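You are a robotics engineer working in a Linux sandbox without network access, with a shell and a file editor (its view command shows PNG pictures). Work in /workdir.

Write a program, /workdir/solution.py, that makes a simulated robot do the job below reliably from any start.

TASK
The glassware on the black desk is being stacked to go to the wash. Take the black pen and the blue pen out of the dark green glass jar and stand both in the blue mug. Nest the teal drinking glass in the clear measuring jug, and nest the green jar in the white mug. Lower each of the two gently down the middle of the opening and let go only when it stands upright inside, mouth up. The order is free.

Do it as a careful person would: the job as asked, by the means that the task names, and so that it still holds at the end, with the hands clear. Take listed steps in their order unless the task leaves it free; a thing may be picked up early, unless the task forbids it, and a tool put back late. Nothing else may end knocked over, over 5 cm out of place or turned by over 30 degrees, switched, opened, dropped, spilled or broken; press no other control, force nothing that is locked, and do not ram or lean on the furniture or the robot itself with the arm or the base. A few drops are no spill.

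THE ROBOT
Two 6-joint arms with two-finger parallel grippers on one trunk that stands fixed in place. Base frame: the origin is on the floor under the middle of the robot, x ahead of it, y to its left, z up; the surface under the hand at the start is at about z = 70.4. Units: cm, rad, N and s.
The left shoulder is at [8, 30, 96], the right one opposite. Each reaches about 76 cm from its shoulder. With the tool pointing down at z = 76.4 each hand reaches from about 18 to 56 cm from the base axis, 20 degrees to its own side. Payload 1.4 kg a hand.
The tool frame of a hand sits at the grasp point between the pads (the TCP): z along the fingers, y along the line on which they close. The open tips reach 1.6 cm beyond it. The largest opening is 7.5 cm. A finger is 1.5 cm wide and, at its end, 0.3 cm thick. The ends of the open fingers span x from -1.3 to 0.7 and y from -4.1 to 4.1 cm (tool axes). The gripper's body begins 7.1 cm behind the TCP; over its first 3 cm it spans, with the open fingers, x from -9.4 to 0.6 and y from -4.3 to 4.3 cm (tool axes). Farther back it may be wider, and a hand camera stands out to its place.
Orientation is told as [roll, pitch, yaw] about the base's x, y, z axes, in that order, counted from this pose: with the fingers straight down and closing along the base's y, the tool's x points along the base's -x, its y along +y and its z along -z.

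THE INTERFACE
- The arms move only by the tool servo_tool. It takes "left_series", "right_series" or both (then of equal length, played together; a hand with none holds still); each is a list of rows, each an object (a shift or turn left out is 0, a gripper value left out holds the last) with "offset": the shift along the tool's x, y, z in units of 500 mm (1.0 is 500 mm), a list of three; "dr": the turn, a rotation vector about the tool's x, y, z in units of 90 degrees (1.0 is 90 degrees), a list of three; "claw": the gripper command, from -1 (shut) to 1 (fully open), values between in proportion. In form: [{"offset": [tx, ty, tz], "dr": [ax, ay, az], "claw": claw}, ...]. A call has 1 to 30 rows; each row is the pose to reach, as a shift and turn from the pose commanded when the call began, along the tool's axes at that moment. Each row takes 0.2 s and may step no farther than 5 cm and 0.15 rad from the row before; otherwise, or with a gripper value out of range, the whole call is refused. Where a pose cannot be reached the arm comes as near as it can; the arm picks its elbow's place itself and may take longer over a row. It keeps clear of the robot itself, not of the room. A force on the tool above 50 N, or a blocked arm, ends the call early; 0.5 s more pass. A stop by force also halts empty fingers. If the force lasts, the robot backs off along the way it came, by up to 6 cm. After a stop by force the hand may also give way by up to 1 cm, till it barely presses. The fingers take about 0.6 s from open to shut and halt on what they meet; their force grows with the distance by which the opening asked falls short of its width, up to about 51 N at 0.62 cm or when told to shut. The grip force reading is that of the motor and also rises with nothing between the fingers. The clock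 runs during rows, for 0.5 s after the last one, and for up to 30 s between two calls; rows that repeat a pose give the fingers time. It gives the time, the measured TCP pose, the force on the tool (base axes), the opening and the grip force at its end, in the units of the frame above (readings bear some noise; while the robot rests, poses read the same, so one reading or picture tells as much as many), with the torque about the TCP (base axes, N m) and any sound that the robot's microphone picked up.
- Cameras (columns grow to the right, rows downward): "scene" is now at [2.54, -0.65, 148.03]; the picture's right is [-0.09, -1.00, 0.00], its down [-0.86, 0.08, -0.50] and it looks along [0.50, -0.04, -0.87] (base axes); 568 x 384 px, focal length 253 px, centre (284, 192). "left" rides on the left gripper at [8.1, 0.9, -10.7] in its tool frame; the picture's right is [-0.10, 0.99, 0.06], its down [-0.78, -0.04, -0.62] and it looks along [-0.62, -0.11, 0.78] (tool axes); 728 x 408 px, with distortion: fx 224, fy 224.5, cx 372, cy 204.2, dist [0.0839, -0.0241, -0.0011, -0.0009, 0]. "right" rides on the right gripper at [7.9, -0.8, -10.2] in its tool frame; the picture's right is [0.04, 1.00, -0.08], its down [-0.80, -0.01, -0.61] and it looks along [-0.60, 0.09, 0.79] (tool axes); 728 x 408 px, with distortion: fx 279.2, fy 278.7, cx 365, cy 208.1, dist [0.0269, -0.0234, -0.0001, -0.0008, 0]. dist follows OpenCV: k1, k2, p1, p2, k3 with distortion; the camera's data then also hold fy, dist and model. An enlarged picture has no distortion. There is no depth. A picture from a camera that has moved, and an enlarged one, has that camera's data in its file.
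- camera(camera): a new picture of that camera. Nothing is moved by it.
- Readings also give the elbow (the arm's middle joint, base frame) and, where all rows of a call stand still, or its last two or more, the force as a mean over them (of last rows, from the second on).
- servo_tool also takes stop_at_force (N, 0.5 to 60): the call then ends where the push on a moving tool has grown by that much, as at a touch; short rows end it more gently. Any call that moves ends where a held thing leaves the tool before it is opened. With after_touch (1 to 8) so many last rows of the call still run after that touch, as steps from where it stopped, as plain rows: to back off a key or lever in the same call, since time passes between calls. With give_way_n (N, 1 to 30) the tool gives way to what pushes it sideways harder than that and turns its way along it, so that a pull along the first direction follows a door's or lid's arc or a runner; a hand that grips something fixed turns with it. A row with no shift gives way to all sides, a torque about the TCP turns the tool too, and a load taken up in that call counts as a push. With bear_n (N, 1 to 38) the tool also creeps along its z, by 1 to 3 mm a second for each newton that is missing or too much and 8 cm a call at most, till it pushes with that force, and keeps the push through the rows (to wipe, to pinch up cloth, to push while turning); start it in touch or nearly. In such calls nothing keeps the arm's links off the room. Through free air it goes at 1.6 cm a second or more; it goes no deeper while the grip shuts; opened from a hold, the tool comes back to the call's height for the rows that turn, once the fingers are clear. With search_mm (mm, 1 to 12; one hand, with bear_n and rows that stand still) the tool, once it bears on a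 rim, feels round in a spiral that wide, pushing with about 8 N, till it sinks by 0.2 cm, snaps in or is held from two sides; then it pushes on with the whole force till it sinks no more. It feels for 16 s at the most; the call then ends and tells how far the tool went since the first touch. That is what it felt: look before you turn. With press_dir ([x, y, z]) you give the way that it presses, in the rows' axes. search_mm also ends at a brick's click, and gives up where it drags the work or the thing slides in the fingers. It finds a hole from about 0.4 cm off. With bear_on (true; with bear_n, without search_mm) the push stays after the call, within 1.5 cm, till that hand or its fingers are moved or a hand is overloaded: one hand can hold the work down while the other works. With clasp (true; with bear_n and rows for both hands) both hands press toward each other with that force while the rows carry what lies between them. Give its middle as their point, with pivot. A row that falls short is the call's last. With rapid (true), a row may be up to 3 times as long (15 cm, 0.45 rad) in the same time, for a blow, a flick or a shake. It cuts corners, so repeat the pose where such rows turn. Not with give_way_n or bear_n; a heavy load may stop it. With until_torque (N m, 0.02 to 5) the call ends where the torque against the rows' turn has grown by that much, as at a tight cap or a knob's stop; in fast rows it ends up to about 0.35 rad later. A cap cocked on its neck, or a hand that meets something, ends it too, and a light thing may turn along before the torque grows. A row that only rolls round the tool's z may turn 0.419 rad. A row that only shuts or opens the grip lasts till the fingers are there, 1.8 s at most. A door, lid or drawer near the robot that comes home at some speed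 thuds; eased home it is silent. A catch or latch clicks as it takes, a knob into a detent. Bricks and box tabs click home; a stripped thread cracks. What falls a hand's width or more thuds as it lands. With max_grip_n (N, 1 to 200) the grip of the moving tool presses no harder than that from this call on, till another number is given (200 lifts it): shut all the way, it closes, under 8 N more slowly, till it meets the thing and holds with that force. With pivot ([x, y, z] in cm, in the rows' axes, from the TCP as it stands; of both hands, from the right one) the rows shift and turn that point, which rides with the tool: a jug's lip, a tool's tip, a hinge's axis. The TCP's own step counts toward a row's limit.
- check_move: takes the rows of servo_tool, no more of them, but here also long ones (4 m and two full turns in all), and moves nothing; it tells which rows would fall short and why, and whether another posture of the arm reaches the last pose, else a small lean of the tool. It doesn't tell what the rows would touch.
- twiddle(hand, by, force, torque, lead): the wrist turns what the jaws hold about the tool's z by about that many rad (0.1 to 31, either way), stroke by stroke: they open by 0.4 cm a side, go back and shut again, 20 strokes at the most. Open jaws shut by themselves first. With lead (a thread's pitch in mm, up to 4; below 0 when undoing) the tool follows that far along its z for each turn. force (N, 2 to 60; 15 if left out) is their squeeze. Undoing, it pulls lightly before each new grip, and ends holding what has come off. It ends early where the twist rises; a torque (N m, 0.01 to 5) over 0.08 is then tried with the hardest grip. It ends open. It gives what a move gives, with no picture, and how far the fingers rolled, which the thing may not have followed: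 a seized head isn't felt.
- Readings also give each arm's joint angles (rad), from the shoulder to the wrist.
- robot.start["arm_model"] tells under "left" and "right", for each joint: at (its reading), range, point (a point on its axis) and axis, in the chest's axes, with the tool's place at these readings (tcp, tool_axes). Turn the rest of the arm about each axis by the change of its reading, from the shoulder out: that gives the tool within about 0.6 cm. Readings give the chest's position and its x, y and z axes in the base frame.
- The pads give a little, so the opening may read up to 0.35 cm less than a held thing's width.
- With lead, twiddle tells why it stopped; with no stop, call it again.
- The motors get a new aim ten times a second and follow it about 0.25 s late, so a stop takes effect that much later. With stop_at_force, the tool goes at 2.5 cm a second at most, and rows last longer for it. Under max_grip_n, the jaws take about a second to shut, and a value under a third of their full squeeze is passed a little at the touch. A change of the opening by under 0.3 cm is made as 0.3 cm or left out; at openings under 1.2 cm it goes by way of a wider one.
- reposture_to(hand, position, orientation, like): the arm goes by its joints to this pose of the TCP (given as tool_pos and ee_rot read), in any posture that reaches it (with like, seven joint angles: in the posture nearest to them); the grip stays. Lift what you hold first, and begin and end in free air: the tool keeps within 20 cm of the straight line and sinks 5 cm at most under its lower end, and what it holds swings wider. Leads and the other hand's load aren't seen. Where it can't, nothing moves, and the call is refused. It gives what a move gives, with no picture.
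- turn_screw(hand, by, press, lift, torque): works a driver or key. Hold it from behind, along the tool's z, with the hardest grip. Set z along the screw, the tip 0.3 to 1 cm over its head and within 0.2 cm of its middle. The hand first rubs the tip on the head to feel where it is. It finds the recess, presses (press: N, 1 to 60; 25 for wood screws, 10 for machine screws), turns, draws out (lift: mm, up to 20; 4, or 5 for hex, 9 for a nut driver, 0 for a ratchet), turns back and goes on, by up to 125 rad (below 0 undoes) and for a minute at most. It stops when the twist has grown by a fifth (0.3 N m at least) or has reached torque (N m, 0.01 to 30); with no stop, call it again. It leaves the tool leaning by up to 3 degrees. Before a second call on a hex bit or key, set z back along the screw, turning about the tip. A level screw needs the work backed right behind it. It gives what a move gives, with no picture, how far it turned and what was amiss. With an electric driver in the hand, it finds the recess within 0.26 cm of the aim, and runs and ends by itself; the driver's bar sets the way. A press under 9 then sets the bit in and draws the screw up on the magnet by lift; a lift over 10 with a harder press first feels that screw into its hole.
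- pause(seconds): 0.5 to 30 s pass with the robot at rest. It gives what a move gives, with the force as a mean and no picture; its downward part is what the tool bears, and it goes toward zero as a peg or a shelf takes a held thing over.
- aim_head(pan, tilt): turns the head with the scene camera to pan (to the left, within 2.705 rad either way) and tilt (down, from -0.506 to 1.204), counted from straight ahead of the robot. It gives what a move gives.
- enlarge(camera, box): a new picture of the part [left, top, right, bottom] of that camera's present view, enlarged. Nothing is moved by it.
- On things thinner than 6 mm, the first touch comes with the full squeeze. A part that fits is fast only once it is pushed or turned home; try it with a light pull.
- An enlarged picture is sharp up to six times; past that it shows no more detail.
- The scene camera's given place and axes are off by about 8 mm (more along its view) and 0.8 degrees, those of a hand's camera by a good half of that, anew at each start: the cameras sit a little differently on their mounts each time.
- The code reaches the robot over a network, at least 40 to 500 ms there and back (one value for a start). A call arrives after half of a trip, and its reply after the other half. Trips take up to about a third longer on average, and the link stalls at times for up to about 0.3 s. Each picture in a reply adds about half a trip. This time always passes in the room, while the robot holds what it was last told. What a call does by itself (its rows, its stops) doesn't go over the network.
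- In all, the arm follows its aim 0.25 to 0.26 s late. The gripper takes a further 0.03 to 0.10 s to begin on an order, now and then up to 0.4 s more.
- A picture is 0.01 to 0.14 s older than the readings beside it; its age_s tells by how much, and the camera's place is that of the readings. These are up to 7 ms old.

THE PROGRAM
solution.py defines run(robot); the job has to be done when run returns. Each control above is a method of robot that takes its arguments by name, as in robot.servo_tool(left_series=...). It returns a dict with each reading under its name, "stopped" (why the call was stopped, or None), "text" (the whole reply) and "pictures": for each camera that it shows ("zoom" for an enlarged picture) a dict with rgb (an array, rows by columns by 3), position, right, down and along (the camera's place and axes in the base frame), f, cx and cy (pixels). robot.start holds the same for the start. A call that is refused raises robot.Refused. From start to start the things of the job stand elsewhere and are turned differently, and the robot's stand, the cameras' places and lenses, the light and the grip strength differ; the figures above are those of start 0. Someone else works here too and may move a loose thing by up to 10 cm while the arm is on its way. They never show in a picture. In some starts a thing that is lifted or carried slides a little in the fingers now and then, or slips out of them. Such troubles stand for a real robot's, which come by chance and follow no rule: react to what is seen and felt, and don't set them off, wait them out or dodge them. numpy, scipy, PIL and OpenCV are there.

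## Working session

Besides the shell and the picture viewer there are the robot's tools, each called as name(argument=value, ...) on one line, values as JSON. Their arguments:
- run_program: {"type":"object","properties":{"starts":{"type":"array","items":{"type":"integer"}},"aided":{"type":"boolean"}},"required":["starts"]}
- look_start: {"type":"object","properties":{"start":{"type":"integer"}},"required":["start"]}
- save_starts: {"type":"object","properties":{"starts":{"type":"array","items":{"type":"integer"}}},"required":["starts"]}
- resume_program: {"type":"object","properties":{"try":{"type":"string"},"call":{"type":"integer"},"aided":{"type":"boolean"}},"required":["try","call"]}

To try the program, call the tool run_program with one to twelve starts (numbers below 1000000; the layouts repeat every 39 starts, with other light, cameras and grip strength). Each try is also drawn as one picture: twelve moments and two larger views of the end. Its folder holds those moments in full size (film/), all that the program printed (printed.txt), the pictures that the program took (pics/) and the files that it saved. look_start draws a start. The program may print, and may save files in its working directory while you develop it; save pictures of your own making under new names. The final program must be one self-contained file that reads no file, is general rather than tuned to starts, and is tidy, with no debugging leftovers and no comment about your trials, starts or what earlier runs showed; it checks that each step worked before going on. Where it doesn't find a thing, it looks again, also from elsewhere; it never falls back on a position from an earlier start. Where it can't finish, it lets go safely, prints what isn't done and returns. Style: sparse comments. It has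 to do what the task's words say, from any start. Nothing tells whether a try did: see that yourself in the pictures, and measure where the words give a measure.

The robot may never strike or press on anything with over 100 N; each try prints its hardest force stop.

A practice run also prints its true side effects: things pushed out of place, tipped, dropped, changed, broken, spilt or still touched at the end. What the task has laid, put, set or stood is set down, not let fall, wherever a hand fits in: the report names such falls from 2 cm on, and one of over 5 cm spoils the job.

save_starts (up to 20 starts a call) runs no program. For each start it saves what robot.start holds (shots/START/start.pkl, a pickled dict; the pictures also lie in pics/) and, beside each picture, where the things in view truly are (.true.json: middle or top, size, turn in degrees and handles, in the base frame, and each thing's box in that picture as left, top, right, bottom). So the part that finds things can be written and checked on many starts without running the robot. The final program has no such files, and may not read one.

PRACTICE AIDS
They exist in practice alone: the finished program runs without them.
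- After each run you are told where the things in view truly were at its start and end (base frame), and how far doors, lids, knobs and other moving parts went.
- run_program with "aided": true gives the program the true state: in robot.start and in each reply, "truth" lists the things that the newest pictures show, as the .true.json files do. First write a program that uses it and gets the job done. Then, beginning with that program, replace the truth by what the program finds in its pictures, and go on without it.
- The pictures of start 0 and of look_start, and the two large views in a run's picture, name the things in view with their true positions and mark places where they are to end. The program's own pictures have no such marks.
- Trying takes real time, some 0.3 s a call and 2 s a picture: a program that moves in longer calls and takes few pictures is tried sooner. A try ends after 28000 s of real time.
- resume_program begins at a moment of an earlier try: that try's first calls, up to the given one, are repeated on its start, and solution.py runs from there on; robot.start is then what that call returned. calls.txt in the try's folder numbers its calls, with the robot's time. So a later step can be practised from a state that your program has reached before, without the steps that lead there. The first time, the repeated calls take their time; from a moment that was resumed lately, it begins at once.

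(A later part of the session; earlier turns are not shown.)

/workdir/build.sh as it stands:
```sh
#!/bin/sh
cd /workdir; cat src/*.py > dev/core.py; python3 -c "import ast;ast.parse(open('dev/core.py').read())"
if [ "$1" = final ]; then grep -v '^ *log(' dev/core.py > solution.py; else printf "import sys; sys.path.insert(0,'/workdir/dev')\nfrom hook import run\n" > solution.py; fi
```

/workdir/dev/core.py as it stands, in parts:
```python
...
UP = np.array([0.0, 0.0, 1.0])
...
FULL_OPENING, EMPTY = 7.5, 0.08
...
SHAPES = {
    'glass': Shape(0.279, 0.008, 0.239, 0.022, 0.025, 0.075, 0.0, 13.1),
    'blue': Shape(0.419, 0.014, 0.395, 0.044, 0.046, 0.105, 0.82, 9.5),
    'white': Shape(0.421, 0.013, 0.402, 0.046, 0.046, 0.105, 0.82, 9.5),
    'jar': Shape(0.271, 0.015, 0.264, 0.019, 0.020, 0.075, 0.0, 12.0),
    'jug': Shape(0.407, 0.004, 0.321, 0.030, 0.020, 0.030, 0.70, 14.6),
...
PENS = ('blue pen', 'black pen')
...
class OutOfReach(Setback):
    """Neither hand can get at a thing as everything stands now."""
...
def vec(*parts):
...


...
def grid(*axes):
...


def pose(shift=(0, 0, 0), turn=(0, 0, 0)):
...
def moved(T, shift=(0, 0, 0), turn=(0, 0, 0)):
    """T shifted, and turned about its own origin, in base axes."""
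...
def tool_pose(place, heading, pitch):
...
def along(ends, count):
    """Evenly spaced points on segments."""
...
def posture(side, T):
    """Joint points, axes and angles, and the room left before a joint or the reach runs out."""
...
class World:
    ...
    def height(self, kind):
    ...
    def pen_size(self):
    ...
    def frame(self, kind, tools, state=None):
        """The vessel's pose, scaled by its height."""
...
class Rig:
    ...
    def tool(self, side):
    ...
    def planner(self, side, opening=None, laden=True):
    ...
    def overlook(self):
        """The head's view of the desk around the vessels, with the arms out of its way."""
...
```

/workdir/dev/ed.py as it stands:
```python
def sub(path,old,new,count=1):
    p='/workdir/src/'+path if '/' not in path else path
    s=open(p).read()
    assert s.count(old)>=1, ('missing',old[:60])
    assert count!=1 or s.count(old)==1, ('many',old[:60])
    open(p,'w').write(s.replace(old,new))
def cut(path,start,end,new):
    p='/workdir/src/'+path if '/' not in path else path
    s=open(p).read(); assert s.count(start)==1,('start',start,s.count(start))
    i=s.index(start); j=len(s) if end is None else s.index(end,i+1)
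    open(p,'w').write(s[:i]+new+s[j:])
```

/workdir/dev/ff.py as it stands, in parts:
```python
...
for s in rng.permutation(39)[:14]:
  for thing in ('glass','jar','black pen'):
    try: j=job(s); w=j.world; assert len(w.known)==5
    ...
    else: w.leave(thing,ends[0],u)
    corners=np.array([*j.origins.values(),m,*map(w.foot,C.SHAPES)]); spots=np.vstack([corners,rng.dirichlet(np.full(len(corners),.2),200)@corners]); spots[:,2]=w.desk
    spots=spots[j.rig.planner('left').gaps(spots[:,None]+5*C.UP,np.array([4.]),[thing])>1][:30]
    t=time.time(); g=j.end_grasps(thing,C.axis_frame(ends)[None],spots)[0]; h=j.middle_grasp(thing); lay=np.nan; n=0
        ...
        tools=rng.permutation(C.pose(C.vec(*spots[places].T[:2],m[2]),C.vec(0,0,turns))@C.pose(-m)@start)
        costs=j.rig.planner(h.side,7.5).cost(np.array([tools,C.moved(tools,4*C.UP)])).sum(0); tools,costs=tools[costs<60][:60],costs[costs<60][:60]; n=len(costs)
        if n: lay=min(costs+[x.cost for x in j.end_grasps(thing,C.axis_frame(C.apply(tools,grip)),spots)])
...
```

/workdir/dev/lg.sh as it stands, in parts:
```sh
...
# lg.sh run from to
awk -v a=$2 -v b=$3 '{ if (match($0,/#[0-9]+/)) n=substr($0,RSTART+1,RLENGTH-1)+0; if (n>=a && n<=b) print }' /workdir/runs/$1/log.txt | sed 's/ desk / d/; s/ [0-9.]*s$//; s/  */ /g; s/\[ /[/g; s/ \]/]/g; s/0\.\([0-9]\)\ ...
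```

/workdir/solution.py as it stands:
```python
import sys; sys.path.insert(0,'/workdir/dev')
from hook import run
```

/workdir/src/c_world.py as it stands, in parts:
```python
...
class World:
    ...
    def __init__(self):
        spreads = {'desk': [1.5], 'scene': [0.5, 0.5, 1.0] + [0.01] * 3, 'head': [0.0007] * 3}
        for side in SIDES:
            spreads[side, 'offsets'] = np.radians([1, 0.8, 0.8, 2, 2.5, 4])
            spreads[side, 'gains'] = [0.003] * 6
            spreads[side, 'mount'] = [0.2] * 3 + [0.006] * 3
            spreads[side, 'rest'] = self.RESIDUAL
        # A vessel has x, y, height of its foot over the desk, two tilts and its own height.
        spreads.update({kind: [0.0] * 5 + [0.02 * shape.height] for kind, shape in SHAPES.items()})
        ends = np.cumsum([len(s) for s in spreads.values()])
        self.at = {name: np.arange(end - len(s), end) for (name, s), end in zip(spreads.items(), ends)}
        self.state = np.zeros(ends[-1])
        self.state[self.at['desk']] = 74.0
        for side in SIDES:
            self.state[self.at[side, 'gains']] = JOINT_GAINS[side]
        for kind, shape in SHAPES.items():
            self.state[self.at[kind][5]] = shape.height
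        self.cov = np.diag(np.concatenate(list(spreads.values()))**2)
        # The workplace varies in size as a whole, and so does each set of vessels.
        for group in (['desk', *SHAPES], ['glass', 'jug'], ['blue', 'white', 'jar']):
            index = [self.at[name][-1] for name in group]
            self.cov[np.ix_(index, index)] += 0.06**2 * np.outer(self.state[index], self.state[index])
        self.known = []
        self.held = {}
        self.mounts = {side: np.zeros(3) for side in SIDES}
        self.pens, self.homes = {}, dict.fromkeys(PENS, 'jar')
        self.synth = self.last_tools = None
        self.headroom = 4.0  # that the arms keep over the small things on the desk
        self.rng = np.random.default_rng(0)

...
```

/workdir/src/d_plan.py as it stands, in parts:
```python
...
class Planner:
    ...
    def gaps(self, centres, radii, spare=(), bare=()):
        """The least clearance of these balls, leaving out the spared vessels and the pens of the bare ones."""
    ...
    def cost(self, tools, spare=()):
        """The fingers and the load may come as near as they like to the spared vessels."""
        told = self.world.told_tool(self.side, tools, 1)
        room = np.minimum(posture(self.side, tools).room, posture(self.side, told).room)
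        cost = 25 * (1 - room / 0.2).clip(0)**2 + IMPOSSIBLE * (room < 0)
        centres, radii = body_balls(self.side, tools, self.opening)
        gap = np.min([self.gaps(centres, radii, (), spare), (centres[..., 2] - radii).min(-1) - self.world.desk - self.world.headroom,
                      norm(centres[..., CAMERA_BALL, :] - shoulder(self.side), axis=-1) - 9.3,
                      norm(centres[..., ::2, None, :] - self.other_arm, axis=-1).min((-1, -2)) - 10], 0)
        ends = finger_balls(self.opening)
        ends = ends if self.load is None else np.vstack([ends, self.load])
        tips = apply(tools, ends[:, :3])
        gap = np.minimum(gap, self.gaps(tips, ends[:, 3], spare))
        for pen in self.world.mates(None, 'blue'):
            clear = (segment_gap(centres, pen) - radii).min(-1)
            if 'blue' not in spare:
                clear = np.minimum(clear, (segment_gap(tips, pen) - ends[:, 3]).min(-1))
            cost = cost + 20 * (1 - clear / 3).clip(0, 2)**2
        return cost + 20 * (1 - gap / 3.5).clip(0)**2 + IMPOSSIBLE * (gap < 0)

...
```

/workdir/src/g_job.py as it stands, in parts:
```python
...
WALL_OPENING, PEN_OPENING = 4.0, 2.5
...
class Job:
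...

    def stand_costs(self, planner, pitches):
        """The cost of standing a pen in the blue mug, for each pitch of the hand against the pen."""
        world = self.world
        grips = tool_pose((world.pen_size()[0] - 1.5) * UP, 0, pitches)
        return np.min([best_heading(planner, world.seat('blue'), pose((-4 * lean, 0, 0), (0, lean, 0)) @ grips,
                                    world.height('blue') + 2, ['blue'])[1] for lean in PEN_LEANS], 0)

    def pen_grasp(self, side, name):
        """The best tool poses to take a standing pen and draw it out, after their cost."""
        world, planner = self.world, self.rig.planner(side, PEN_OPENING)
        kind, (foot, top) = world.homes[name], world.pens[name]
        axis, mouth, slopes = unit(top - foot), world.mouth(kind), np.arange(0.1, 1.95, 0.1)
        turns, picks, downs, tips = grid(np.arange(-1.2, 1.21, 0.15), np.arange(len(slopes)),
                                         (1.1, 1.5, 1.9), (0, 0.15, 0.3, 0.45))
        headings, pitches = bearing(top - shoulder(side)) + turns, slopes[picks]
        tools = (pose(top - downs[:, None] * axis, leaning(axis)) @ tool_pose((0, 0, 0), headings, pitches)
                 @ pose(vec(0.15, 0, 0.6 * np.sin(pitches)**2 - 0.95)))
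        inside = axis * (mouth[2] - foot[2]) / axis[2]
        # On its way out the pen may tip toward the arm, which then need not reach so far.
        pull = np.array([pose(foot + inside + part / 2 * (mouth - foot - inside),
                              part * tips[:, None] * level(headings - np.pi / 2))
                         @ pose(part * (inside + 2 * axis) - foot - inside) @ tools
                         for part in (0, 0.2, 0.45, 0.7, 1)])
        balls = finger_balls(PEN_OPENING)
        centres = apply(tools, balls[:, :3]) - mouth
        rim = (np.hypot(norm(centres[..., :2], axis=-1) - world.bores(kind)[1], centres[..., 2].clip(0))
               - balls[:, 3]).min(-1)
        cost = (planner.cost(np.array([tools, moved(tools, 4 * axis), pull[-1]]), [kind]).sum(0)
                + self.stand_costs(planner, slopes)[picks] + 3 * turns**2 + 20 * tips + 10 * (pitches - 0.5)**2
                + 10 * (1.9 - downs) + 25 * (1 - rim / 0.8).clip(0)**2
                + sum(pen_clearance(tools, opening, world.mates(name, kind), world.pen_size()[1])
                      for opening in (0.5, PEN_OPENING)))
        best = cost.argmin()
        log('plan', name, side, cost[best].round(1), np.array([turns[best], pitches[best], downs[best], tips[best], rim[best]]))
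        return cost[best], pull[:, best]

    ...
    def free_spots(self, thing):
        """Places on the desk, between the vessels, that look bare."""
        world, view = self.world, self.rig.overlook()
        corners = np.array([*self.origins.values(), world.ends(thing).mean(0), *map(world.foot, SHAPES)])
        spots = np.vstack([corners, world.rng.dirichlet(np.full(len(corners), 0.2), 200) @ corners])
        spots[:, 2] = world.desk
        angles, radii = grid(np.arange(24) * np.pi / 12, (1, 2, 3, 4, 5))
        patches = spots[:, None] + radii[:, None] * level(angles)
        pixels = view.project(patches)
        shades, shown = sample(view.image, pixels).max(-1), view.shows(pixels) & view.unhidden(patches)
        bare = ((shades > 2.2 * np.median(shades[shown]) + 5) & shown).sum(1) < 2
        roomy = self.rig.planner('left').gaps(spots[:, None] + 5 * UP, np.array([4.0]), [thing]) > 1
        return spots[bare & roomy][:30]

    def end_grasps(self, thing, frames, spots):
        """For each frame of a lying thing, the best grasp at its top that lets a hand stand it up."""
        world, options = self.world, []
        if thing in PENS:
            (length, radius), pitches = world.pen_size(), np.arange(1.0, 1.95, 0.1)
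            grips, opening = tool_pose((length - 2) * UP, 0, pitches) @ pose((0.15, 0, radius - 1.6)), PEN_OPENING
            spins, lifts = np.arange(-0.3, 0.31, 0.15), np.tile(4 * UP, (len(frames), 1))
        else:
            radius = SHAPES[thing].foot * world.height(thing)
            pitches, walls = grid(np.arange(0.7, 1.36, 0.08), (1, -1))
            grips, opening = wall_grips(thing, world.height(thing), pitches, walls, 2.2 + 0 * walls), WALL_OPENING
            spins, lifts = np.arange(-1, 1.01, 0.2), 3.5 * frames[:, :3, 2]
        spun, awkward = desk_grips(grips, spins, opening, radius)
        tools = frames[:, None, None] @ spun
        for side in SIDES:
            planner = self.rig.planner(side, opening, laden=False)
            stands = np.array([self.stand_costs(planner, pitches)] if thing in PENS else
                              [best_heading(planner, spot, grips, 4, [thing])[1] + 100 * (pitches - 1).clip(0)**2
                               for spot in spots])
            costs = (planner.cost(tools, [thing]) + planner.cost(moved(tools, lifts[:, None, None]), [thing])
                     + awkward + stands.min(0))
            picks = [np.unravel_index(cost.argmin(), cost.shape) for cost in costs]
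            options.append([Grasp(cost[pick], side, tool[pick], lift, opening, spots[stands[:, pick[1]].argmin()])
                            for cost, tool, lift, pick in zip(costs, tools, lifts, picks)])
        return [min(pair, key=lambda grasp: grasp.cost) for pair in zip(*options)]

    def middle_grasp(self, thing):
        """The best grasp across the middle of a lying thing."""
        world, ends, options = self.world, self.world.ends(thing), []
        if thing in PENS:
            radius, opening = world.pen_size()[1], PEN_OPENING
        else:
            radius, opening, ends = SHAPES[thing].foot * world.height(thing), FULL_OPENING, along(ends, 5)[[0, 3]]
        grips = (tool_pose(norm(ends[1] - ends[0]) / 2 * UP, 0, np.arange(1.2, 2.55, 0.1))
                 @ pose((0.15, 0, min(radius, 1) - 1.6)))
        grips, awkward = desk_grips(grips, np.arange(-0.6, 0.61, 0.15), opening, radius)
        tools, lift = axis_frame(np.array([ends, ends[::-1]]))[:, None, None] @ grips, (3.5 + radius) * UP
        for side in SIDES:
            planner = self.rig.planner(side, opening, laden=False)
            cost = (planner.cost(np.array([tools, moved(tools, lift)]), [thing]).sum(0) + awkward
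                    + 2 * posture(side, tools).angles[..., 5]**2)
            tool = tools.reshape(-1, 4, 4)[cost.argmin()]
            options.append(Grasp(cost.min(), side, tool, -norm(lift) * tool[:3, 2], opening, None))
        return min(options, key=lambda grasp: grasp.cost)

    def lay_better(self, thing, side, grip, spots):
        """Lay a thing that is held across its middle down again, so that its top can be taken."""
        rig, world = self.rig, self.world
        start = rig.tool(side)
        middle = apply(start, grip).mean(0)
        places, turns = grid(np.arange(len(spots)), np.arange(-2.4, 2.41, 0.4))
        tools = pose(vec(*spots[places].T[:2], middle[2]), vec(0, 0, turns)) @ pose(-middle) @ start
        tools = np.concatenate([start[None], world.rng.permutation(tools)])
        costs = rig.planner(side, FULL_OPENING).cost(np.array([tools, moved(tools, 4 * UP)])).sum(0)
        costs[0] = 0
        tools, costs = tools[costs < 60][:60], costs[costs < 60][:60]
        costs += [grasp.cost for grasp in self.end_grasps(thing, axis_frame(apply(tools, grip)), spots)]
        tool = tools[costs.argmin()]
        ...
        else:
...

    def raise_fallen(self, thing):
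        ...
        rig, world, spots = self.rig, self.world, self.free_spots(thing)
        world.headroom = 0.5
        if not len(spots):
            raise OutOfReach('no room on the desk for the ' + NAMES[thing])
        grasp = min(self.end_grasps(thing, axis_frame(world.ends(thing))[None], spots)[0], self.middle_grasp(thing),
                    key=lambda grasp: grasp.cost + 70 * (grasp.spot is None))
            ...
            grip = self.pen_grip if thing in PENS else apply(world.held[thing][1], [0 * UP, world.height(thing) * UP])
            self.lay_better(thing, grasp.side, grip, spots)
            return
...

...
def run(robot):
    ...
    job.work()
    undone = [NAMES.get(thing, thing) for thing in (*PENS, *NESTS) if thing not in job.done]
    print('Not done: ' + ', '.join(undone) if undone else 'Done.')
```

View /workdir/v/m.png

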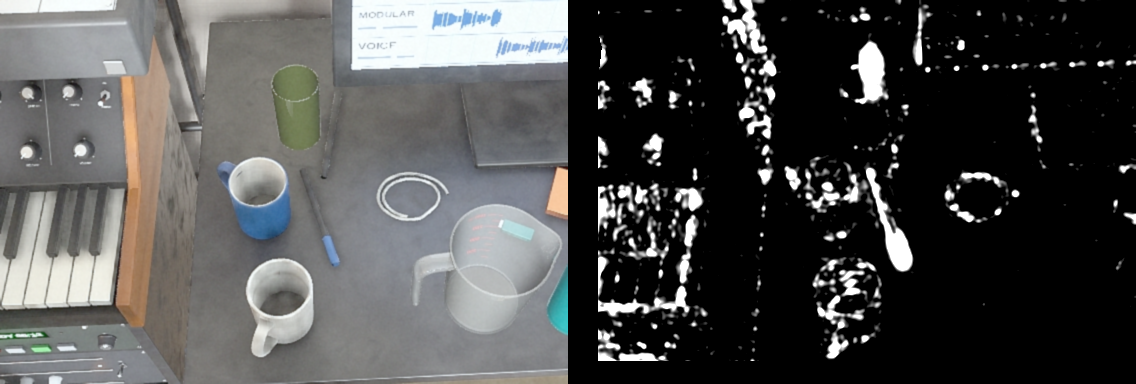

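```bash
cd /workdir; cat > /tmp/e.py <<'E'
import sys; sys.path.insert(0,'/workdir/dev')
from ed import *
sub('g_job.py',"""            (length, radius), pitches = world.pen_size(), np.arange(1.0, 1.95, 0.1)
            grips, opening = tool_pose((length - 2) * UP, 0, pitches) @ pose((0.15, 0, radius - 1.6)), PEN_OPENING
""","""            (length, radius), opening = world.pen_size(), PEN_OPENING
            pitches, downs = grid(np.arange(0.8, 1.95, 0.12), (1.5, 3.5))
            grips = tool_pose(vec(0, 0, length - downs), 0, pitches) @ pose((0.15, 0, radius - 1.6))
""")
sub('g_job.py',"""[self.stand_costs(planner, pitches)] if thing in PENS else""","""[self.stand_costs(planner, grips)] if thing in PENS else""")
sub('g_job.py',"""    def stand_costs(self, planner, pitches):
        \"\"\"The cost of standing a pen in the blue mug, for each pitch of the hand against the pen.\"\"\"
        world = self.world
        grips = tool_pose((world.pen_size()[0] - 1.5) * UP, 0, pitches)
""","""    def stand_costs(self, planner, grips):
        \"\"\"The cost of standing a pen in the blue mug, for each tool pose in the pen's frame.\"\"\"
        world = self.world
""")
sub('g_job.py',"""        cost = (planner.cost(np.array([tools, moved(tools, 4 * axis), pull[-1]]), [kind]).sum(0)
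                + self.stand_costs(planner, slopes)[picks] + 3""","""        stands = self.stand_costs(planner, tool_pose((world.pen_size()[0] - 1.5) * UP, 0, slopes))
        cost = (planner.cost(np.array([tools, moved(tools, 4 * axis), pull[-1]]), [kind]).sum(0)
                + stands[picks] + 3""")
sub('g_job.py',"""        if thing in PENS:
            radius, opening = world.pen_size()[1], PEN_OPENING
        else:
            radius, opening, ends = SHAPES[thing].foot * world.height(thing), FULL_OPENING, along(ends, 5)[[0, 3]]
        grips = (tool_pose(norm(ends[1] - ends[0]) / 2 * UP, 0, np.arange(1.2, 2.55, 0.1))
                 @ pose((0.15, 0, min(radius, 1) - 1.6)))
""","""        if thing in PENS:
            radius, opening = world.pen_size()[1], PEN_OPENING
        else:
            radius, opening, ends = SHAPES[thing].foot * world.height(thing), FULL_OPENING, along(ends, 5)[[0, 3]]
        pitches, parts = grid(np.arange(1.2, 2.75, 0.1), (0.2, 0.35, 0.5, 0.65, 0.8))
        grips = (tool_pose(vec(0, 0, parts * norm(ends[1] - ends[0])), 0, pitches)
                 @ pose((0.15, 0, min(radius, 1) - 1.6)))
""")
sub('g_job.py',"""                    + 2 * posture(side, tools).angles[..., 5]**2)""","""                    + 2 * posture(side, tools).angles[..., 5]**2 + 100 * (parts - 0.5)**2)""")
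sub('g_job.py',"""    def lay_better(self, thing, side, grip, spots):""","""    def lay_better(self, thing, side, opening, grip, spots):""")
sub('g_job.py',"""rig.planner(side, FULL_OPENING).cost(np.array([tools, moved(tools, 4 * UP)]))""","""rig.planner(side, opening).cost(np.array([tools, moved(tools, 4 * UP)]))""")
sub('g_job.py',"""self.lay_better(thing, grasp.side, grip, spots)""","""self.lay_better(thing, grasp.side, grasp.opening, grip, spots)""")
sub('g_job.py',"""NAMES.get(thing, thing)""","""NAMES[thing]""")
E
python3 /tmp/e.py; sh build.sh; export OMP_NUM_THREADS=1 OPENBLAS_NUM_THREADS=1; sed -i "s/for thing in ('glass','jar','black pen'):/for thing in sys.argv[2].split(','):/; s/j.rig.planner(h.side,7.5)/j.rig.planner(h.side,h.opening)/" dev/ff.py; (python3 dev/ff.py 1 'black pen' > /tmp/a &  python3 dev/ff.py 2 'black pen' > /tmp/b; wait); cat /tmp/a /tmp/b
```

```text
bla 26 [43. 66.] yaw   14 end l  58 mid l  57 lay  nan/0 0s
bla 22 [65. -0.] yaw  160 end r1043 mid r 532 lay  nan/0 0s
bla 16 [38. 52.] yaw  141 end l 296 mid l 113 lay   56/13 0s
bla 0 [64. -1.] yaw   85 end l1244 mid l 129 lay   77/3 0s
bla 6 [75. 35.] yaw  149 end l1401 mid l 204 lay  nan/0 0s
bla 33 [55.  2.] yaw  -41 end r  63 mid r  71 lay  nan/0 0s
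bla 22 [68.  2.] yaw   72 end l3317 mid r 825 lay  nan/0 0sTraceback (most recent call last):
  File "/workdir/dev/ff.py", line 20, in <module>
    t=time.time(); g=j.end_grasps(thing,C.axis_frame(ends)[None],spots)[0]; h=j.middle_grasp(thing); lay=np.nan; n=0
                     ~~~~~~~~~~~~^^^^^^^^^^^^^^^^^^^^^^^^^^^^^^^^^^^^^^
  File "/workdir/dev/core.py", line 1826, in end_grasps
    options.append([Grasp(cost[pick], side, tool[pick], lift, opening, spots[stands[:, pick[1]].argmin()])
                                                                       ~~~~~^^^^^^^^^^^^^^^^^^^^^^^^^^^^^
IndexError: index 0 is out of bounds for axis 0 with size 0
Traceback (most recent call last):
  File "/workdir/dev/ff.py", line 20, in <module>
    t=time.time(); g=j.end_grasps(thing,C.axis_frame(ends)[None],spots)[0]; h=j.middle_grasp(thing); lay=np.nan; n=0
                     ~~~~~~~~~~~~^^^^^^^^^^^^^^^^^^^^^^^^^^^^^^^^^^^^^^
  File "/workdir/dev/core.py", line 1826, in end_grasps
    options.append([Grasp(cost[pick], side, tool[pick], lift, opening, spots[stands[:, pick[1]].argmin()])
                                                                       ~~~~~^^^^^^^^^^^^^^^^^^^^^^^^^^^^^
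IndexError: index 0 is out of bounds for axis 0 with size 0
```

```bash
cd /workdir; cat > /tmp/e.py <<'E'
import sys; sys.path.insert(0,'/workdir/dev')
from ed import *
sub('g_job.py',"""        \"\"\"Places on the desk, between the vessels, that look bare.\"\"\"
        world, view = self.world, self.rig.overlook()
        corners = np.array([*self.origins.values(), world.ends(thing).mean(0), *map(world.foot, SHAPES)])
        spots = np.vstack([corners, world.rng.dirichlet(np.full(len(corners), 0.2), 200) @ corners])
""","""        \"\"\"The place where a thing lies, and places between the vessels that look bare.\"\"\"
        world, view = self.world, self.rig.overlook()
        corners = np.array([world.ends(thing).mean(0), *self.origins.values(), *map(world.foot, SHAPES)])
        spots = np.vstack([corners, world.rng.dirichlet(np.full(len(corners), 0.3), 600) @ corners])
""")
sub('g_job.py',"""        return spots[bare & roomy][:30]""","""        return np.vstack([spots[0], spots[bare & roomy][:30]])""")
sub('g_job.py',"""        world.headroom = 0.5
        if not len(spots):
            raise OutOfReach('no room on the desk for the ' + NAMES[thing])
""","")
sub('c_world.py',"""        self.headroom = 4.0  # that the arms keep over the small things on the desk
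""","")
sub('d_plan.py',"""        gap = np.min([self.gaps(centres, radii, (), spare), (centres[..., 2] - radii).min(-1) - self.world.desk - self.world.headroom,
""","""        # Small things lie about on the desk; only for a fallen thing does the arm go as low as they are.
        floor = self.world.desk + (0.5 if any(map(self.world.fallen, spare)) else 4)
        gap = np.min([self.gaps(centres, radii, (), spare), (centres[..., 2] - radii).min(-1) - floor,
""")
E
python3 /tmp/e.py; grep -n "spare\|\[kind\]\|\[thing\]" src/g_job.py | cut -c1-150 | head -50
```

```text
10:    shape = SHAPES[kind]
32:    radius = SHAPES[kind].mouth * norm(frame[:3, 2])
43:def best_heading(planner, foot, grips, rise, spare):
47:    cost = planner.cost(tools, spare) + planner.cost(moved(tools, rise * UP), spare) + 3 * turns[:, None]**2
64:        points = apply(tools, edges - np.sign(edges) * (0, FULL_OPENING / 2 - 0.6, 0)) - world.mouth(NESTS[kind])
65:        excess = (norm(points[..., :2], axis=-1) - world.bores(NESTS[kind])[1]) * (points[..., 2] < 0.2)
71:        world, target, options = self.world, NESTS[kind], []
79:            tools, cost = best_heading(planner, world.foot(kind), grips, 4, [kind])
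90:            rig.watch((world.middle(kind) + world.middle(NESTS[kind])) / 2)
91:            rig.locate(NESTS[kind])
99:            raise OutOfReach('the %s still lies on its side' % NAMES[kind])
102:            raise OutOfReach('the %s is out of reach' % NAMES[kind])
103:        self.origins[kind] = world.foot(kind)
111:        rig.travel(side, moved(tool, lift), [kind])
113:        if rig.inspect([kind], 0.3)[1] or norm(world.mouth(kind) - planned[1]) > 1.5:
114:            raise Setback('the %s has been moved' % NAMES[kind])
118:            raise Setback('the fingers came down on the ' + NAMES[kind])
124:            raise Setback('the fingers missed the ' + NAMES[kind])
131:        side = world.held[kind][0]
133:            raise Setback('the %s slipped out' % NAMES[kind])
136:            raise Setback('lost sight of the %s in the hand' % NAMES[kind])
138:        log('held', kind, world.vessel(kind, rig.tools)[:3, 3] - world.seat(NESTS[kind]), np.degrees(leaning(world.vessel(kind, rig.tools)[:3, 2])
145:                @ self.rig.tool(self.world.held[kind][0]))
147:    def carry(self, kind, foot, rise, spare=()):
148:        side, tool = self.world.held[kind][0], self.upright_at(kind, foot)
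150:        tool = best_heading(self.rig.planner(side), foot, grip[None], rise, spare)[0][0]
151:        self.rig.travel(side, moved(tool, rise * UP), spare)
156:        side, (x, y, _) = world.held[kind][0], world.vessel(kind, rig.tools)[:3, 3]
162:        rig, world, target = self.rig, self.world, NESTS[kind]
163:        side, depth = world.held[kind][0], (world.mouth(target) - world.seat(target))[2]
192:                raise Setback('the %s caught in the %s' % (NAMES[kind], NAMES[target]))
198:        rig, world, target = self.rig, self.world, NESTS[kind]
208:        world.confirm(views, [kind], 0.15)
211:            raise Setback('the %s is not in the %s' % (NAMES[kind], NAMES[target]))
253:        cost = (planner.cost(np.array([tools, moved(tools, 4 * axis), pull[-1]]), [kind]).sum(0)
281:        rig.travel(side, moved(tool, lift), [kind])
283:        views, missing = rig.inspect([kind], 0.3, planned)
285:            raise Setback('the %s has been moved' % NAMES[kind])
314:        cost = (planner.cost(np.array([tools, moved(tools, (depth + 3) * UP)]), [kind]).sum(0)
333:        rig.travel(side, moved(tool, rise), [kind])
335:        views, missing = rig.inspect([kind], 0.3, apply(rig.tool(side), self.pen_grip))
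337:            raise Setback('the %s has been moved' % NAMES[kind])
423:        roomy = self.rig.planner('left').gaps(spots[:, None] + 5 * UP, np.array([4.0]), [thing]) > 1
435:            radius = SHAPES[thing].foot * world.height(thing)
444:                              [best_heading(planner, spot, grips, 4, [thing])[1] + 100 * (pitches - 1).clip(0)**2
446:            costs = (planner.cost(tools, [thing]) + planner.cost(moved(tools, lifts[:, None, None]), [thing])
459:            radius, opening, ends = SHAPES[thing].foot * world.height(thing), FULL_OPENING, along(ends, 5)[[0, 3]]
467:            cost = (planner.cost(np.array([tools, moved(tools, lift)]), [thing]).sum(0) + awkward
493:            world.homes[thing], world.pens[thing] = 'desk', ends
505:            raise OutOfReach('the %s lies out of reach' % NAMES[thing])
```

```bash
cd /workdir; cat > /tmp/e.py <<'E'
import sys; sys.path.insert(0,'/workdir/dev')
from ed import *
sub('d_plan.py',"""        # Small things lie about on the desk; only for a fallen thing does the arm go as low as they are.
        floor = self.world.desk + (0.5 if any(map(self.world.fallen, spare)) else 4)
        gap = np.min([self.gaps(centres, radii, (), spare), (centres[..., 2] - radii).min(-1) - floor,
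""","""        headroom = (centres[..., 2] - radii).min(-1) - self.world.desk
        cost += 8 * (6.5 - headroom).clip(0)  # small things lie about on the desk
        gap = np.min([self.gaps(centres, radii, (), spare), headroom - 0.5,
""")
E
python3 /tmp/e.py; sh build.sh; grep -n headroom src/*.py; export OMP_NUM_THREADS=1 OPENBLAS_NUM_THREADS=1; sed -i "s/spots=spots\[j.rig.planner('left').gaps(spots\[:,None\]+5\*C.UP,np.array(\[4.\]),\[thing\])>1\]\[:30\]/spots=np.vstack([C.vec(*m[:2],w.desk),spots[j.rig.planner('left').gaps(spots[:,None]+5*C.UP,np.array([4.]),[thing])>1][:30]])/; s/np.full(len(corners),.2),200/np.full(len(corners),.3),600/" dev/ff.py; (python3 dev/ff.py 1 'black pen,jar' > /tmp/a &  python3 dev/ff.py 2 'black pen,jar' > /tmp/b; wait); sort /tmp/a /tmp/b
```

```text
src/d_plan.py:66:        headroom = (centres[..., 2] - radii).min(-1) - self.world.desk
src/d_plan.py:67:        cost += 8 * (6.5 - headroom).clip(0)  # small things lie about on the desk
src/d_plan.py:68:        gap = np.min([self.gaps(centres, radii, (), spare), headroom - 0.5,
bla 0 [67. -6.] yaw -162 end l1209 mid r 309 lay  nan/0 0s
bla 10 [70.  4.] yaw   80 end l3990 mid r 205 lay  nan/0 0s
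bla 12 [58. 22.] yaw -123 end l 281 mid l 301 lay  nan/0 0s
bla 15 [55. 11.] yaw -116 end l  46 mid l  60 lay  nan/0 0s
bla 16 [39. 57.] yaw  -79 end l 501 mid l  58 lay   82/60 1s
bla 17 [52. 25.] yaw  107 end l 671 mid l 350 lay  nan/0 0s
bla 19 [79. 15.] yaw    5 end l15993 mid l 661 lay  nan/0 0s
bla 22 [50. 17.] yaw   38 end l 570 mid l  45 lay   37/15 0s
bla 22 [52. 17.] yaw    7 end l  97 mid l  44 lay  nan/0 0s
bla 23 [59. 16.] yaw  -14 end l1434 mid l 296 lay  nan/0 0s
bla 26 [43. 60.] yaw  136 end l 515 mid l 139 lay   38/60 1s
bla 26 [43. 66.] yaw   14 end l  88 mid l  61 lay  nan/0 0s
bla 27 [67. 10.] yaw  -88 end l2471 mid l 127 lay  117/1 0s
bla 27 [71. 22.] yaw  165 end l2494 mid l 206 lay  nan/0 0s
bla 28 [42. 17.] yaw   13 end l 495 mid l  87 lay   28/60 1s
bla 28 [71. 12.] yaw   -6 end l8977 mid l 603 lay  nan/0 0s
bla 3 [58. 17.] yaw -107 end l 533 mid l  87 lay   54/34 0s
bla 3 [60. 22.] yaw  -31 end l 569 mid l 104 lay   30/18 0s
bla 32 [70.  1.] yaw -142 end l1743 mid r 106 lay  nan/0 0s
bla 33 [55.  2.] yaw  -41 end r  90 mid r  78 lay  nan/0 0s
bla 34 [59. -1.] yaw  172 end r 869 mid r  76 lay  113/42 1s
bla 6 [66. 26.] yaw  112 end l  91 mid l  94 lay  nan/0 0s
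bla 6 [72. 20.] yaw  -56 end l4953 mid l 191 lay  nan/0 0s
bla 7 [60. 23.] yaw  161 end l2129 mid l  43 lay 1358/10 0s
bla 7 [68. 15.] yaw  151 end l1666 mid l  80 lay 1709/1 0s
jar 0 [67.  8.] yaw   85 end l1197 mid l  61 lay 1039/24 2s
jar 10 [47. 17.] yaw  150 end r  74 mid l  18 lay  nan/0 1s
jar 12 [57. 21.] yaw  -27 end r4625 mid l  25 lay 4500/7 1s
jar 15 [65. 13.] yaw    4 end l21167 mid l 249 lay  nan/0 1s
jar 16 [43. 67.] yaw -103 end l 693 mid l  25 lay  108/60 3s
jar 17 [64. 14.] yaw  -11 end r17628 mid l  30 lay   83/17 2s
jar 19 [47.  7.] yaw   75 end l 763 mid r  72 lay   46/28 2s
jar 22 [45. 20.] yaw  173 end r 607 mid l  54 lay  124/8 2s
jar 22 [58.  8.] yaw -100 end l 239 mid l  27 lay   87/30 2s
jar 23 [57.  8.] yaw  155 end r 585 mid l  38 lay   97/60 3s
jar 26 [39. 40.] yaw   36 end l 329 mid l   2 lay   44/60 3s
jar 26 [40. 43.] yaw  -47 end l  41 mid l  11 lay  nan/0 1s
jar 27 [49. 16.] yaw -112 end l 108 mid l  18 lay  100/56 3s
jar 27 [56. 19.] yaw   95 end l 965 mid l  32 lay  990/2 1s
jar 28 [58. 15.] yaw  166 end r 602 mid l  16 lay   89/60 3s
jar 28 [60. 15.] yaw   -8 end r13908 mid l  17 lay   79/60 3s
jar 3 [47. 23.] yaw   -1 end l2066 mid l  20 lay   62/48 2s
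jar 3 [56. 24.] yaw  117 end l 807 mid l 250 lay  nan/0 1s
jar 32 [71. 20.] yaw   77 end l1422 mid l  77 lay 1137/3 1s
jar 33 [74. 18.] yaw   10 end l33441 mid l  63 lay 25360/3 2s
jar 34 [53. 14.] yaw -174 end r 725 mid l 246 lay  nan/0 1s
jar 6 [59. 31.] yaw    1 end l13937 mid l  32 lay  578/5 1s
jar 6 [70. 29.] yaw   87 end l 836 mid l  51 lay  632/3 2s
jar 7 [66. 23.] yaw  129 end l 852 mid l  52 lay  802/4 2s
jar 7 [67. 26.] yaw    9 end l24676 mid l  19 lay 6309/27 2s
```

```bash
cd /workdir; cat > dev/mode.py <<'E'
DROP=('glass','jar','blue pen'); TIP=0.5
def AFTER(g,side,thing): log('>> drop',thing,g.tool(side)[:3,3])
exec(open('/workdir/dev/drop.py').read())
E
sh build.sh
```

```text
(no output)
```

run_program(starts=[22,24], aided=true)

```text
start 22: the program ran to its end; ended at 1836 s after 1245 calls; force stops 0; side effects: pen jar tipped; pen jar was dropped, not set down; picture: runs/024_start22/film.png
truly, at the start (base frame, cm): pen middle [64.1, 6.5, 76.3], turned -61.0 degrees; mug middle [45.2, 9.8, 72.9], turned 17.0 degrees; pen middle [61.6, 6.7, 76.4], turned -57.0 degrees; drinking glass middle [29.7, -23.0, 74.0], turned 56.0 degrees; measuring jug middle [29.9, -7.4, 74.7], turned -7.0 degrees; pen jar middle [63.0, 7.0, 74.2], turned -57.0 degrees; mug middle [30.3, 17.5, 72.9], turned -50.0 degrees; synthesizer high b key middle [37.9, 28.3, 77.8], turned to -0.0 degrees (shut 0.0, open 4.0); synthesizer high a sharp key middle [42.0, 28.9, 78.7], turned to -0.0 degrees (shut 0.0, open 4.0); synthesizer high a key middle [38.1, 30.5, 77.8], turned to -0.0 degrees (shut 0.0, open 4.0); synthesizer power switch middle [52.5, 26.7, 86.0], turned to -0.0 degrees (shut 0.0, open 50.0); synthesizer high g sharp key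 middle [42.2, 31.1, 78.7], turned to -0.0 degrees (shut 0.0, open 4.0); synthesizer high g key middle [38.4, 32.7, 77.8], turned to -0.0 degrees (shut 0.0, open 4.0); synthesizer volume knob middle [48.9, 29.9, 82.3], turned to 0.0 degrees (shut 0.0, open 270.0); orange patch cable source plug middle [56.5, 29.5, 102.1], turned -96.0 degrees; synthesizer high f sharp key middle [42.5, 33.3, 78.7], turned to -0.0 degrees (shut 0.0, open 4.0)
truly, at the end (base frame, cm): pen middle [43.9, 8.5, 75.3], turned -100.0 degrees; mug middle [44.6, 10.3, 72.9], turned 24.0 degrees; pen middle [52.8, -0.4, 68.6], turned 30.0 degrees; drinking glass middle [28.3, -7.0, 74.4], turned 48.0 degrees; measuring jug middle [29.9, -7.4, 74.7], turned -7.0 degrees; pen jar middle [41.7, 6.9, 81.0], turned -47.0 degrees; mug middle [30.3, 17.5, 72.9], turned -50.0 degrees; synthesizer high b key middle [37.9, 28.3, 77.8], turned to -0.0 degrees (shut 0.0, open 4.0); synthesizer high a key middle [38.1, 30.5, 77.8], turned to -0.0 degrees (shut 0.0, open 4.0); synthesizer high a sharp key middle [42.0, 28.9, 78.7], turned to -0.0 degrees (shut 0.0, open 4.0); synthesizer high g key middle [38.4, 32.7, 77.8], turned to -0.0 degrees (shut 0.0, open 4.0); orange patch cable source plug middle [56.5, 29.5, 102.1], turned -96.0 degrees; synthesizer high g sharp key middle [42.2, 31.1, 78.7], turned to -0.0 degrees (shut 0.0, open 4.0); synthesizer high f key middle [38.6, 34.9, 77.8], turned to -0.0 degrees (shut 0.0, open 4.0); synthesizer high f sharp key middle [42.5, 33.3, 78.7], turned to -0.0 degrees (shut 0.0, open 4.0); synthesizer volume knob middle [48.9, 29.9, 82.3], turned to 0.0 degrees (shut 0.0, open 270.0)
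truly, parts that move: synthesizer high b key turns from 0 (shut) to 4 (open) degrees: -0 at the start, -0 to -0 on the way, -0 at the end; synthesizer high a sharp key turns from 0 (shut) to 4 (open) degrees: -0 at the start, -0 to -0 on the way, -0 at the end; synthesizer high a key turns from 0 (shut) to 4 (open) degrees: -0 at the start, -0 to -0 on the way, -0 at the end; synthesizer power switch turns from 0 (shut) to 50 (open) degrees: -0 at the start, -0 to -0 on the way, -0 at the end; synthesizer high g sharp key turns from 0 (shut) to 4 (open) degrees: -0 at the start, -0 to -0 on the way, -0 at the end; synthesizer high g key turns from 0 (shut) to 4 (open) degrees: -0 at the start, -0 to -0 on the way, -0 at the end; synthesizer volume knob turns from 0 (shut) to 270 (open) degrees: 0 at the start, 0 to 0 on the way, 0 at the end; synthesizer high f sharp key turns from 0 (shut) to 4 (open) degrees: -0 at the start, -0 to -0 on the way, -0 at the end
#922 lost sight of the green jar
>> #949 lost sight of the green jar
>> #977 lost sight of the green jar
>> #1021 lost sight of the green jar
>> #1060 lost sight of the green jar
>> #1100 lost sight of the green jar
>> #1139 lost sight of the green jar
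>> #1166 lost sight of the green jar
>> #1192 lost sight of the green jar
>> #1218 lost sight of the green jar
>> #1245 lost sight of the green jar
>> #1245 Not done: blue pen, black pen, green jar

start 24: the program ran to its end; ended at 1174 s after 995 calls; force stops 0; side effects: pen jar tipped; mug was pushed out of place; pen jar was dropped, not set down; desk pen2 was dropped, not set down; picture: runs/024_start24/film.png
truly, at the start (base frame, cm): pen middle [67.1, 18.8, 77.6], turned -128.0 degrees; mug middle [55.4, 17.3, 74.0], turned -84.0 degrees; pen middle [65.6, 16.7, 77.6], turned -114.0 degrees; drinking glass middle [49.4, -16.0, 76.0], turned 73.0 degrees; measuring jug middle [43.5, -1.9, 76.8], turned -94.0 degrees; pen jar middle [66.8, 16.8, 75.2], turned 105.0 degrees; mug middle [40.7, 24.5, 74.0], turned 27.0 degrees; computer mouse middle [46.5, -37.8, 71.3], turned -71.0 degrees; note block middle [63.2, -26.7, 73.2], turned -89.0 degrees; synthesizer high b key middle [43.6, 36.8, 79.1], turned to -0.0 degrees (shut 0.0, open 4.0); book middle [31.0, -55.5, 66.4], turned 9.0 degrees; synthesizer high a key middle [43.3, 39.1, 79.1], turned to -0.0 degrees (shut 0.0, open 4.0); synthesizer high a sharp key middle [47.5, 38.4, 80.0], turned to -0.0 degrees (shut 0.0, open 4.0); book middle [30.3, -55.2, 63.4], turned 6.0 degrees; synthesizer high g key middle [43.0, 41.3, 79.1], turned to -0.0 degrees (shut 0.0, open 4.0); synthesizer high g sharp key middle [47.2, 40.7, 80.0], turned to -0.0 degrees (shut 0.0, open 4.0)
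truly, at the end (base frame, cm): pen middle [64.2, 20.3, 76.5], turned -1.0 degrees; mug middle [64.0, 19.9, 74.0], turned -44.0 degrees; pen middle [64.0, 21.4, 76.3], turned -22.0 degrees; drinking glass middle [43.9, 0.2, 76.4], turned 69.0 degrees; measuring jug middle [43.4, -1.5, 76.8], turned -95.0 degrees; pen jar middle [77.0, 22.5, 72.6], turned 102.0 degrees; mug middle [40.7, 24.5, 74.0], turned 27.0 degrees; synthesizer high b key middle [43.6, 36.8, 79.1], turned to -0.0 degrees (shut 0.0, open 4.0); synthesizer high a key middle [43.3, 39.1, 79.1], turned to -0.0 degrees (shut 0.0, open 4.0); synthesizer high g key middle [43.0, 41.3, 79.1], turned to -0.0 degrees (shut 0.0, open 4.0); synthesizer high a sharp key middle [47.5, 38.4, 80.0], turned to -0.0 degrees (shut 0.0, open 4.0); synthesizer high f key middle [42.8, 43.5, 79.1], turned to -0.0 degrees (shut 0.0, open 4.0); synthesizer high g sharp key middle [47.2, 40.7, 80.0], turned to -0.0 degrees (shut 0.0, open 4.0); synthesizer high f sharp key middle [47.0, 42.9, 80.0], turned to -0.0 degrees (shut 0.0, open 4.0); synthesizer high e key middle [42.5, 45.8, 79.1], turned to -0.0 degrees (shut 0.0, open 4.0); synthesizer high d key middle [42.3, 48.0, 79.1], turned to -0.0 degrees (shut 0.0, open 4.0)
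truly, parts that move: synthesizer high b key turns from 0 (shut) to 4 (open) degrees: -0 at the start, -0 to -0 on the way, -0 at the end; synthesizer high a key turns from 0 (shut) to 4 (open) degrees: -0 at the start, -0 to -0 on the way, -0 at the end; synthesizer high a sharp key turns from 0 (shut) to 4 (open) degrees: -0 at the start, -0 to -0 on the way, -0 at the end; synthesizer high g key turns from 0 (shut) to 4 (open) degrees: -0 at the start, -0 to -0 on the way, -0 at the end; synthesizer high g sharp key turns from 0 (shut) to 4 (open) degrees: -0 at the start, -0 to -0 on the way, -0 at the end; synthesizer high f key turns from 0 (shut) to 4 (open) degrees: -0 at the start, -0 to -0 on the way, -0 at the end; synthesizer high e key turns from 0 (shut) to 4 (open) degrees: -0 at the start, -0 to -0 on the way, -0 at the end; synthesizer high f sharp key turns from 0 (shut) to 4 (open) degrees: -0 at the start, -0 to -0 on the way, -0 at the end
ost sight of the green jar
>> #738 lost sight of the green jar
>> #762 lost sight of the green jar
>> #786 lost sight of the green jar
>> #819 lost sight of the green jar
>> #843 lost sight of the green jar
>> #867 lost sight of the green jar
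>> #891 lost sight of the green jar
>> #923 lost sight of the green jar
>> #947 lost sight of the green jar
>> #971 lost sight of the green jar
>> #995 lost sight of the green jar
>> #995 Not done: green jar
```

```bash
cd /workdir; for s in 22 24; do echo == $s; grep -e '^>>' -e '^!!' -e ' seek' -e ' fallen' -e ' lay ' -e refind runs/024_start$s/log.txt | sed 's/  */ /g' | cut -c1-170 | awk '/refind jar \[0.0\]/{n++; if(n>2) next} /lost sight of the green jar/{m++; if(m>1) next} {print}' | head -60; done
```

```text
== 22
>> #43 the teal glass has been moved
 . #59 refind glass [0.0, 0.9] [ 28.2 -29.14 67.99 28.2 -29.14 79.95]
!! #84 heard: thud
>> drop glass [ 31.77 -25.04 94.14]
>> #85 test drop of glass
!! #201 heard: thud
>> drop blue pen [47.37 7.19 95.9 ]
>> #202 test drop of blue pen
 . #219 seek blue pen [(0.25, None), (1.22, 'desk'), (-0.15, 'blue')] [49. 6.15 69.13 56.68 -6.89 69.13]
 . #289 seek blue pen [(0.25, None), (1.0, 'desk'), (0.06, 'blue')] [48.82 6.27 69.26 56.45 -6.78 69.26]
 . #296 fallen blue pen 31 49.39075514837304 left [ 0.06 -0.11 -0.99] None
!! #297 stopped stopped in row 20 (left hand): the arm was blocked (forearm on something outside); the commanded pose is now the measured one
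>> #297 stopped in row 20 (left hand): the arm was blocked (forearm on something outside); the commanded pose is now the measured one
 . #311 seek blue pen [(0.25, None), (1.01, 'desk'), (0.06, 'blue')] [48.64 6.2 69.3 56.48 -6.71 69.3 ]
 . #318 fallen blue pen 31 46.96858308635017 left [ 0.07 -0.11 -0.99] None
!! #319 stopped stopped in row 22 (left hand): the arm was blocked (forearm on something outside); the commanded pose is now the measured one
>> #319 stopped in row 22 (left hand): the arm was blocked (forearm on something outside); the commanded pose is now the measured one
 . #333 seek blue pen [(0.25, None), (0.99, 'desk'), (0.06, 'blue')] [48.66 6.26 69.32 56.46 -6.68 69.32]
 . #340 fallen blue pen 31 46.47357045997998 left [ 0.07 -0.11 -0.99] None
!! #341 stopped stopped in row 21 (left hand): the arm was blocked; the commanded pose is now the measured one
>> #341 stopped in row 21 (left hand): the arm was blocked; the commanded pose is now the measured one
>> #356 the left arm fell short
!! #390 heard: thud
>> drop jar [ 43.58 13.92 103.48]
>> #391 test drop of jar
 . #403 refind jar [0.0] [38.97 7.12 68.77 38.97 7.12 80.88]
 . #404 refind jar [0.0] [38.97 7.12 68.77 38.97 7.12 80.88]
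>> #418 lost sight of the green jar
 . #461 seek blue pen [(0.25, None), (0.85, 'desk'), (-0.12, 'blue')] [48.47 6.45 69.25 56.26 -6.54 69.25]
 . #468 fallen blue pen 31 41.02128214974764 left [ 0.07 -0.11 -0.99] None
!! #469 stopped stopped in row 21 (left hand): the arm was blocked (forearm on something outside); the commanded pose is now the measured one
>> #469 stopped in row 21 (left hand): the arm was blocked (forearm on something outside); the commanded pose is now the measured one
 . #483 seek blue pen [(0.25, None), (0.87, 'desk'), (-0.11, 'blue')] [48.45 6.39 69.25 56.27 -6.57 69.25]
 . #490 fallen blue pen 31 39.72276064415604 left [ 0.07 -0.11 -0.99] None
!! #491 stopped stopped in row 19 (left hand): the arm was blocked; the commanded pose is now the measured one
>> #491 stopped in row 19 (left hand): the arm was blocked; the commanded pose is now the measured one
 . #507 seek blue pen [(0.25, None), (0.87, 'desk'), (-0.11, 'blue')] [48.39 6.35 69.25 56.29 -6.58 69.25]
 . #569 seek blue pen [(0.25, None), (0.87, 'desk'), (-0.12, 'blue')] [48.89 6.24 69.27 56.39 -6.92 69.27]
 . #721 seek blue pen [(0.25, None), (0.9, 'desk'), (-0.11, 'blue')] [48.45 6.38 69.27 56.25 -6.6 69.27]
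 . #761 seek blue pen [(0.25, None), (0.89, 'desk'), (-0.12, 'blue')] [48.43 6.35 69.27 56.25 -6.62 69.27]
 . #800 seek blue pen [(0.25, None), (0.88, 'desk'), (-0.11, 'blue')] [48.39 6.35 69.27 56.26 -6.59 69.27]
 . #840 seek blue pen [(0.25, None), (0.9, 'desk'), (-0.11, 'blue')] [48.42 6.34 69.26 56.26 -6.62 69.26]
 . #994 seek blue pen [(0.25, None), (0.89, 'desk'), (-0.11, 'blue')] [48.28 6.37 69.27 56.24 -6.52 69.27]
 . #1006 refind jar [0.0, -0.89] [38.97 7.12 68.78 38.97 7.12 80.9 ]
 . #1035 seek blue pen [(0.25, None), (0.88, 'desk'), (-0.11, 'blue')] [48.32 6.33 69.27 56.25 -6.58 69.27]
 . #1074 seek blue pen [(0.25, None), (0.9, 'desk'), (-0.11, 'blue')] [48.46 6.41 69.26 56.22 -6.61 69.26]
 . #1114 seek blue pen [(0.25, None), (0.89, 'desk'), (-0.12, 'blue')] [48.34 6.36 69.26 56.23 -6.57 69.26]
>> #1245 Not done: blue pen, black pen, green jar
== 24
>> #47 the teal glass has been moved
 . #63 refind glass [0.0, 0.9] [ 47.28 -23.8 69.92 47.28 -23.8 83.29]
!! #89 heard: thud
>> drop glass [ 43.06 -14.99 95.81]
>> #90 test drop of glass
!! #206 heard: thud, thud
>> drop blue pen [ 60.87 16.79 109.82]
>> #207 test drop of blue pen
 . #231 seek blue pen [(0.25, None), (0.61, 'desk'), (-0.22, 'blue'), (-0.19, 'jar')] [61.72 18.03 69.92 55.52 4.72 69.92]
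 . #300 seek blue pen [(0.25, None), (0.65, 'desk'), (0.04, 'blue'), (-0.36, 'jar')] [29.91 32.49 70.03 28.28 47.07 70.03]
 . #306 fallen blue pen 2 23.25993396218663 left [-0.01 0.07 -1. ] [29.09 39.78 69.59]
>> #323 the fingers missed the blue pen
 . #332 seek blue pen [(0.25, None), (0.57, 'desk')] [28.87 42.03 70.05 30.19 27.42 70.05]
 . #336 fallen blue pen 2 38.94827336942752 left [ 0.01 -0.07 -1. ] [29.53 34.72 69.58]
>> #358 the fingers missed the blue pen
 . #367 seek blue pen [(0.25, None), (0.57, 'desk')] [28.88 42.03 70.06 30.11 27.42 70.06]
 . #371 fallen blue pen 2 38.49309548547458 left [ 0.01 -0.07 -1. ] [29.49 34.72 69.59]
>> #384 the fingers missed the blue pen
!! #422 heard: thud
>> drop jar [ 63.3 21.26 101.33]
>> #423 test drop of jar
 . #435 refind jar [0.0] [68.4 20.14 69.62 68.4 20.14 81.34]
 . #439 refind jar [0.0, 0.47] [71.03 21.38 72.77 82.37 24.33 73.25]
 . #444 fallen jar 31 108.70373434195473 left [ 0.86 -0.04 -0.5 ] None
 . #464 lay 1 39390.640493980856 [71.03 21.45 72.82 82.44 24.14 73.09]
>> #477 no clear way for the left arm
 . #489 fallen jar 6 87.0846566384579 left [ 0.86 -0.09 -0.5 ] None
>> #491 the left arm fell short
 . #502 refind jar [0.0] [71.56 21.33 72.85 83.01 23.72 73.48]
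>> #517 lost sight of the green jar
 . #527 seek blue pen [(0.25, None), (0.81, 'desk')] [63.85 17.05 70.11 55.23 5.2 70.11]
 . #536 refind blue [0.0, 0.84] [62.27 21.27 69.64 62.27 21.27 78.91]
 . #541 fallen blue pen 31 60.59562979799334 left [ 0.1 -0.11 -0.99] None
 . #563 lay 60 60.04598822793253 [47.26 22.68 70.15 55.19 10.36 70.15]
 . #586 seek blue pen [(0.25, None), (1.06, 'desk'), (-0.16, 'white')] [47.43 22.06 70.09 55.55 9.86 70.09]
 . #593 fallen blue pen 10 23.169171414204033 left [ 0.1 -0.16 -0.98] [51.49 15.96 69.62]
!! #616 stopped stopped in row 1 (left hand): the held thing left the tool; the commanded pose is now the measured one
>> #616 stopped in row 1 (left hand): the held thing left the tool; the commanded pose is now the measured one
 . #633 seek blue pen [(0.25, None), (1.08, 'desk'), (-0.14, 'white')] [47.57 21.82 70.09 55.73 9.65 70.09]
 . #640 fallen blue pen 25 23.89874201488873 left [ 0.1 -0.16 -0.98] [51.65 15.73 69.61]
>> #995 Not done: green jar
```

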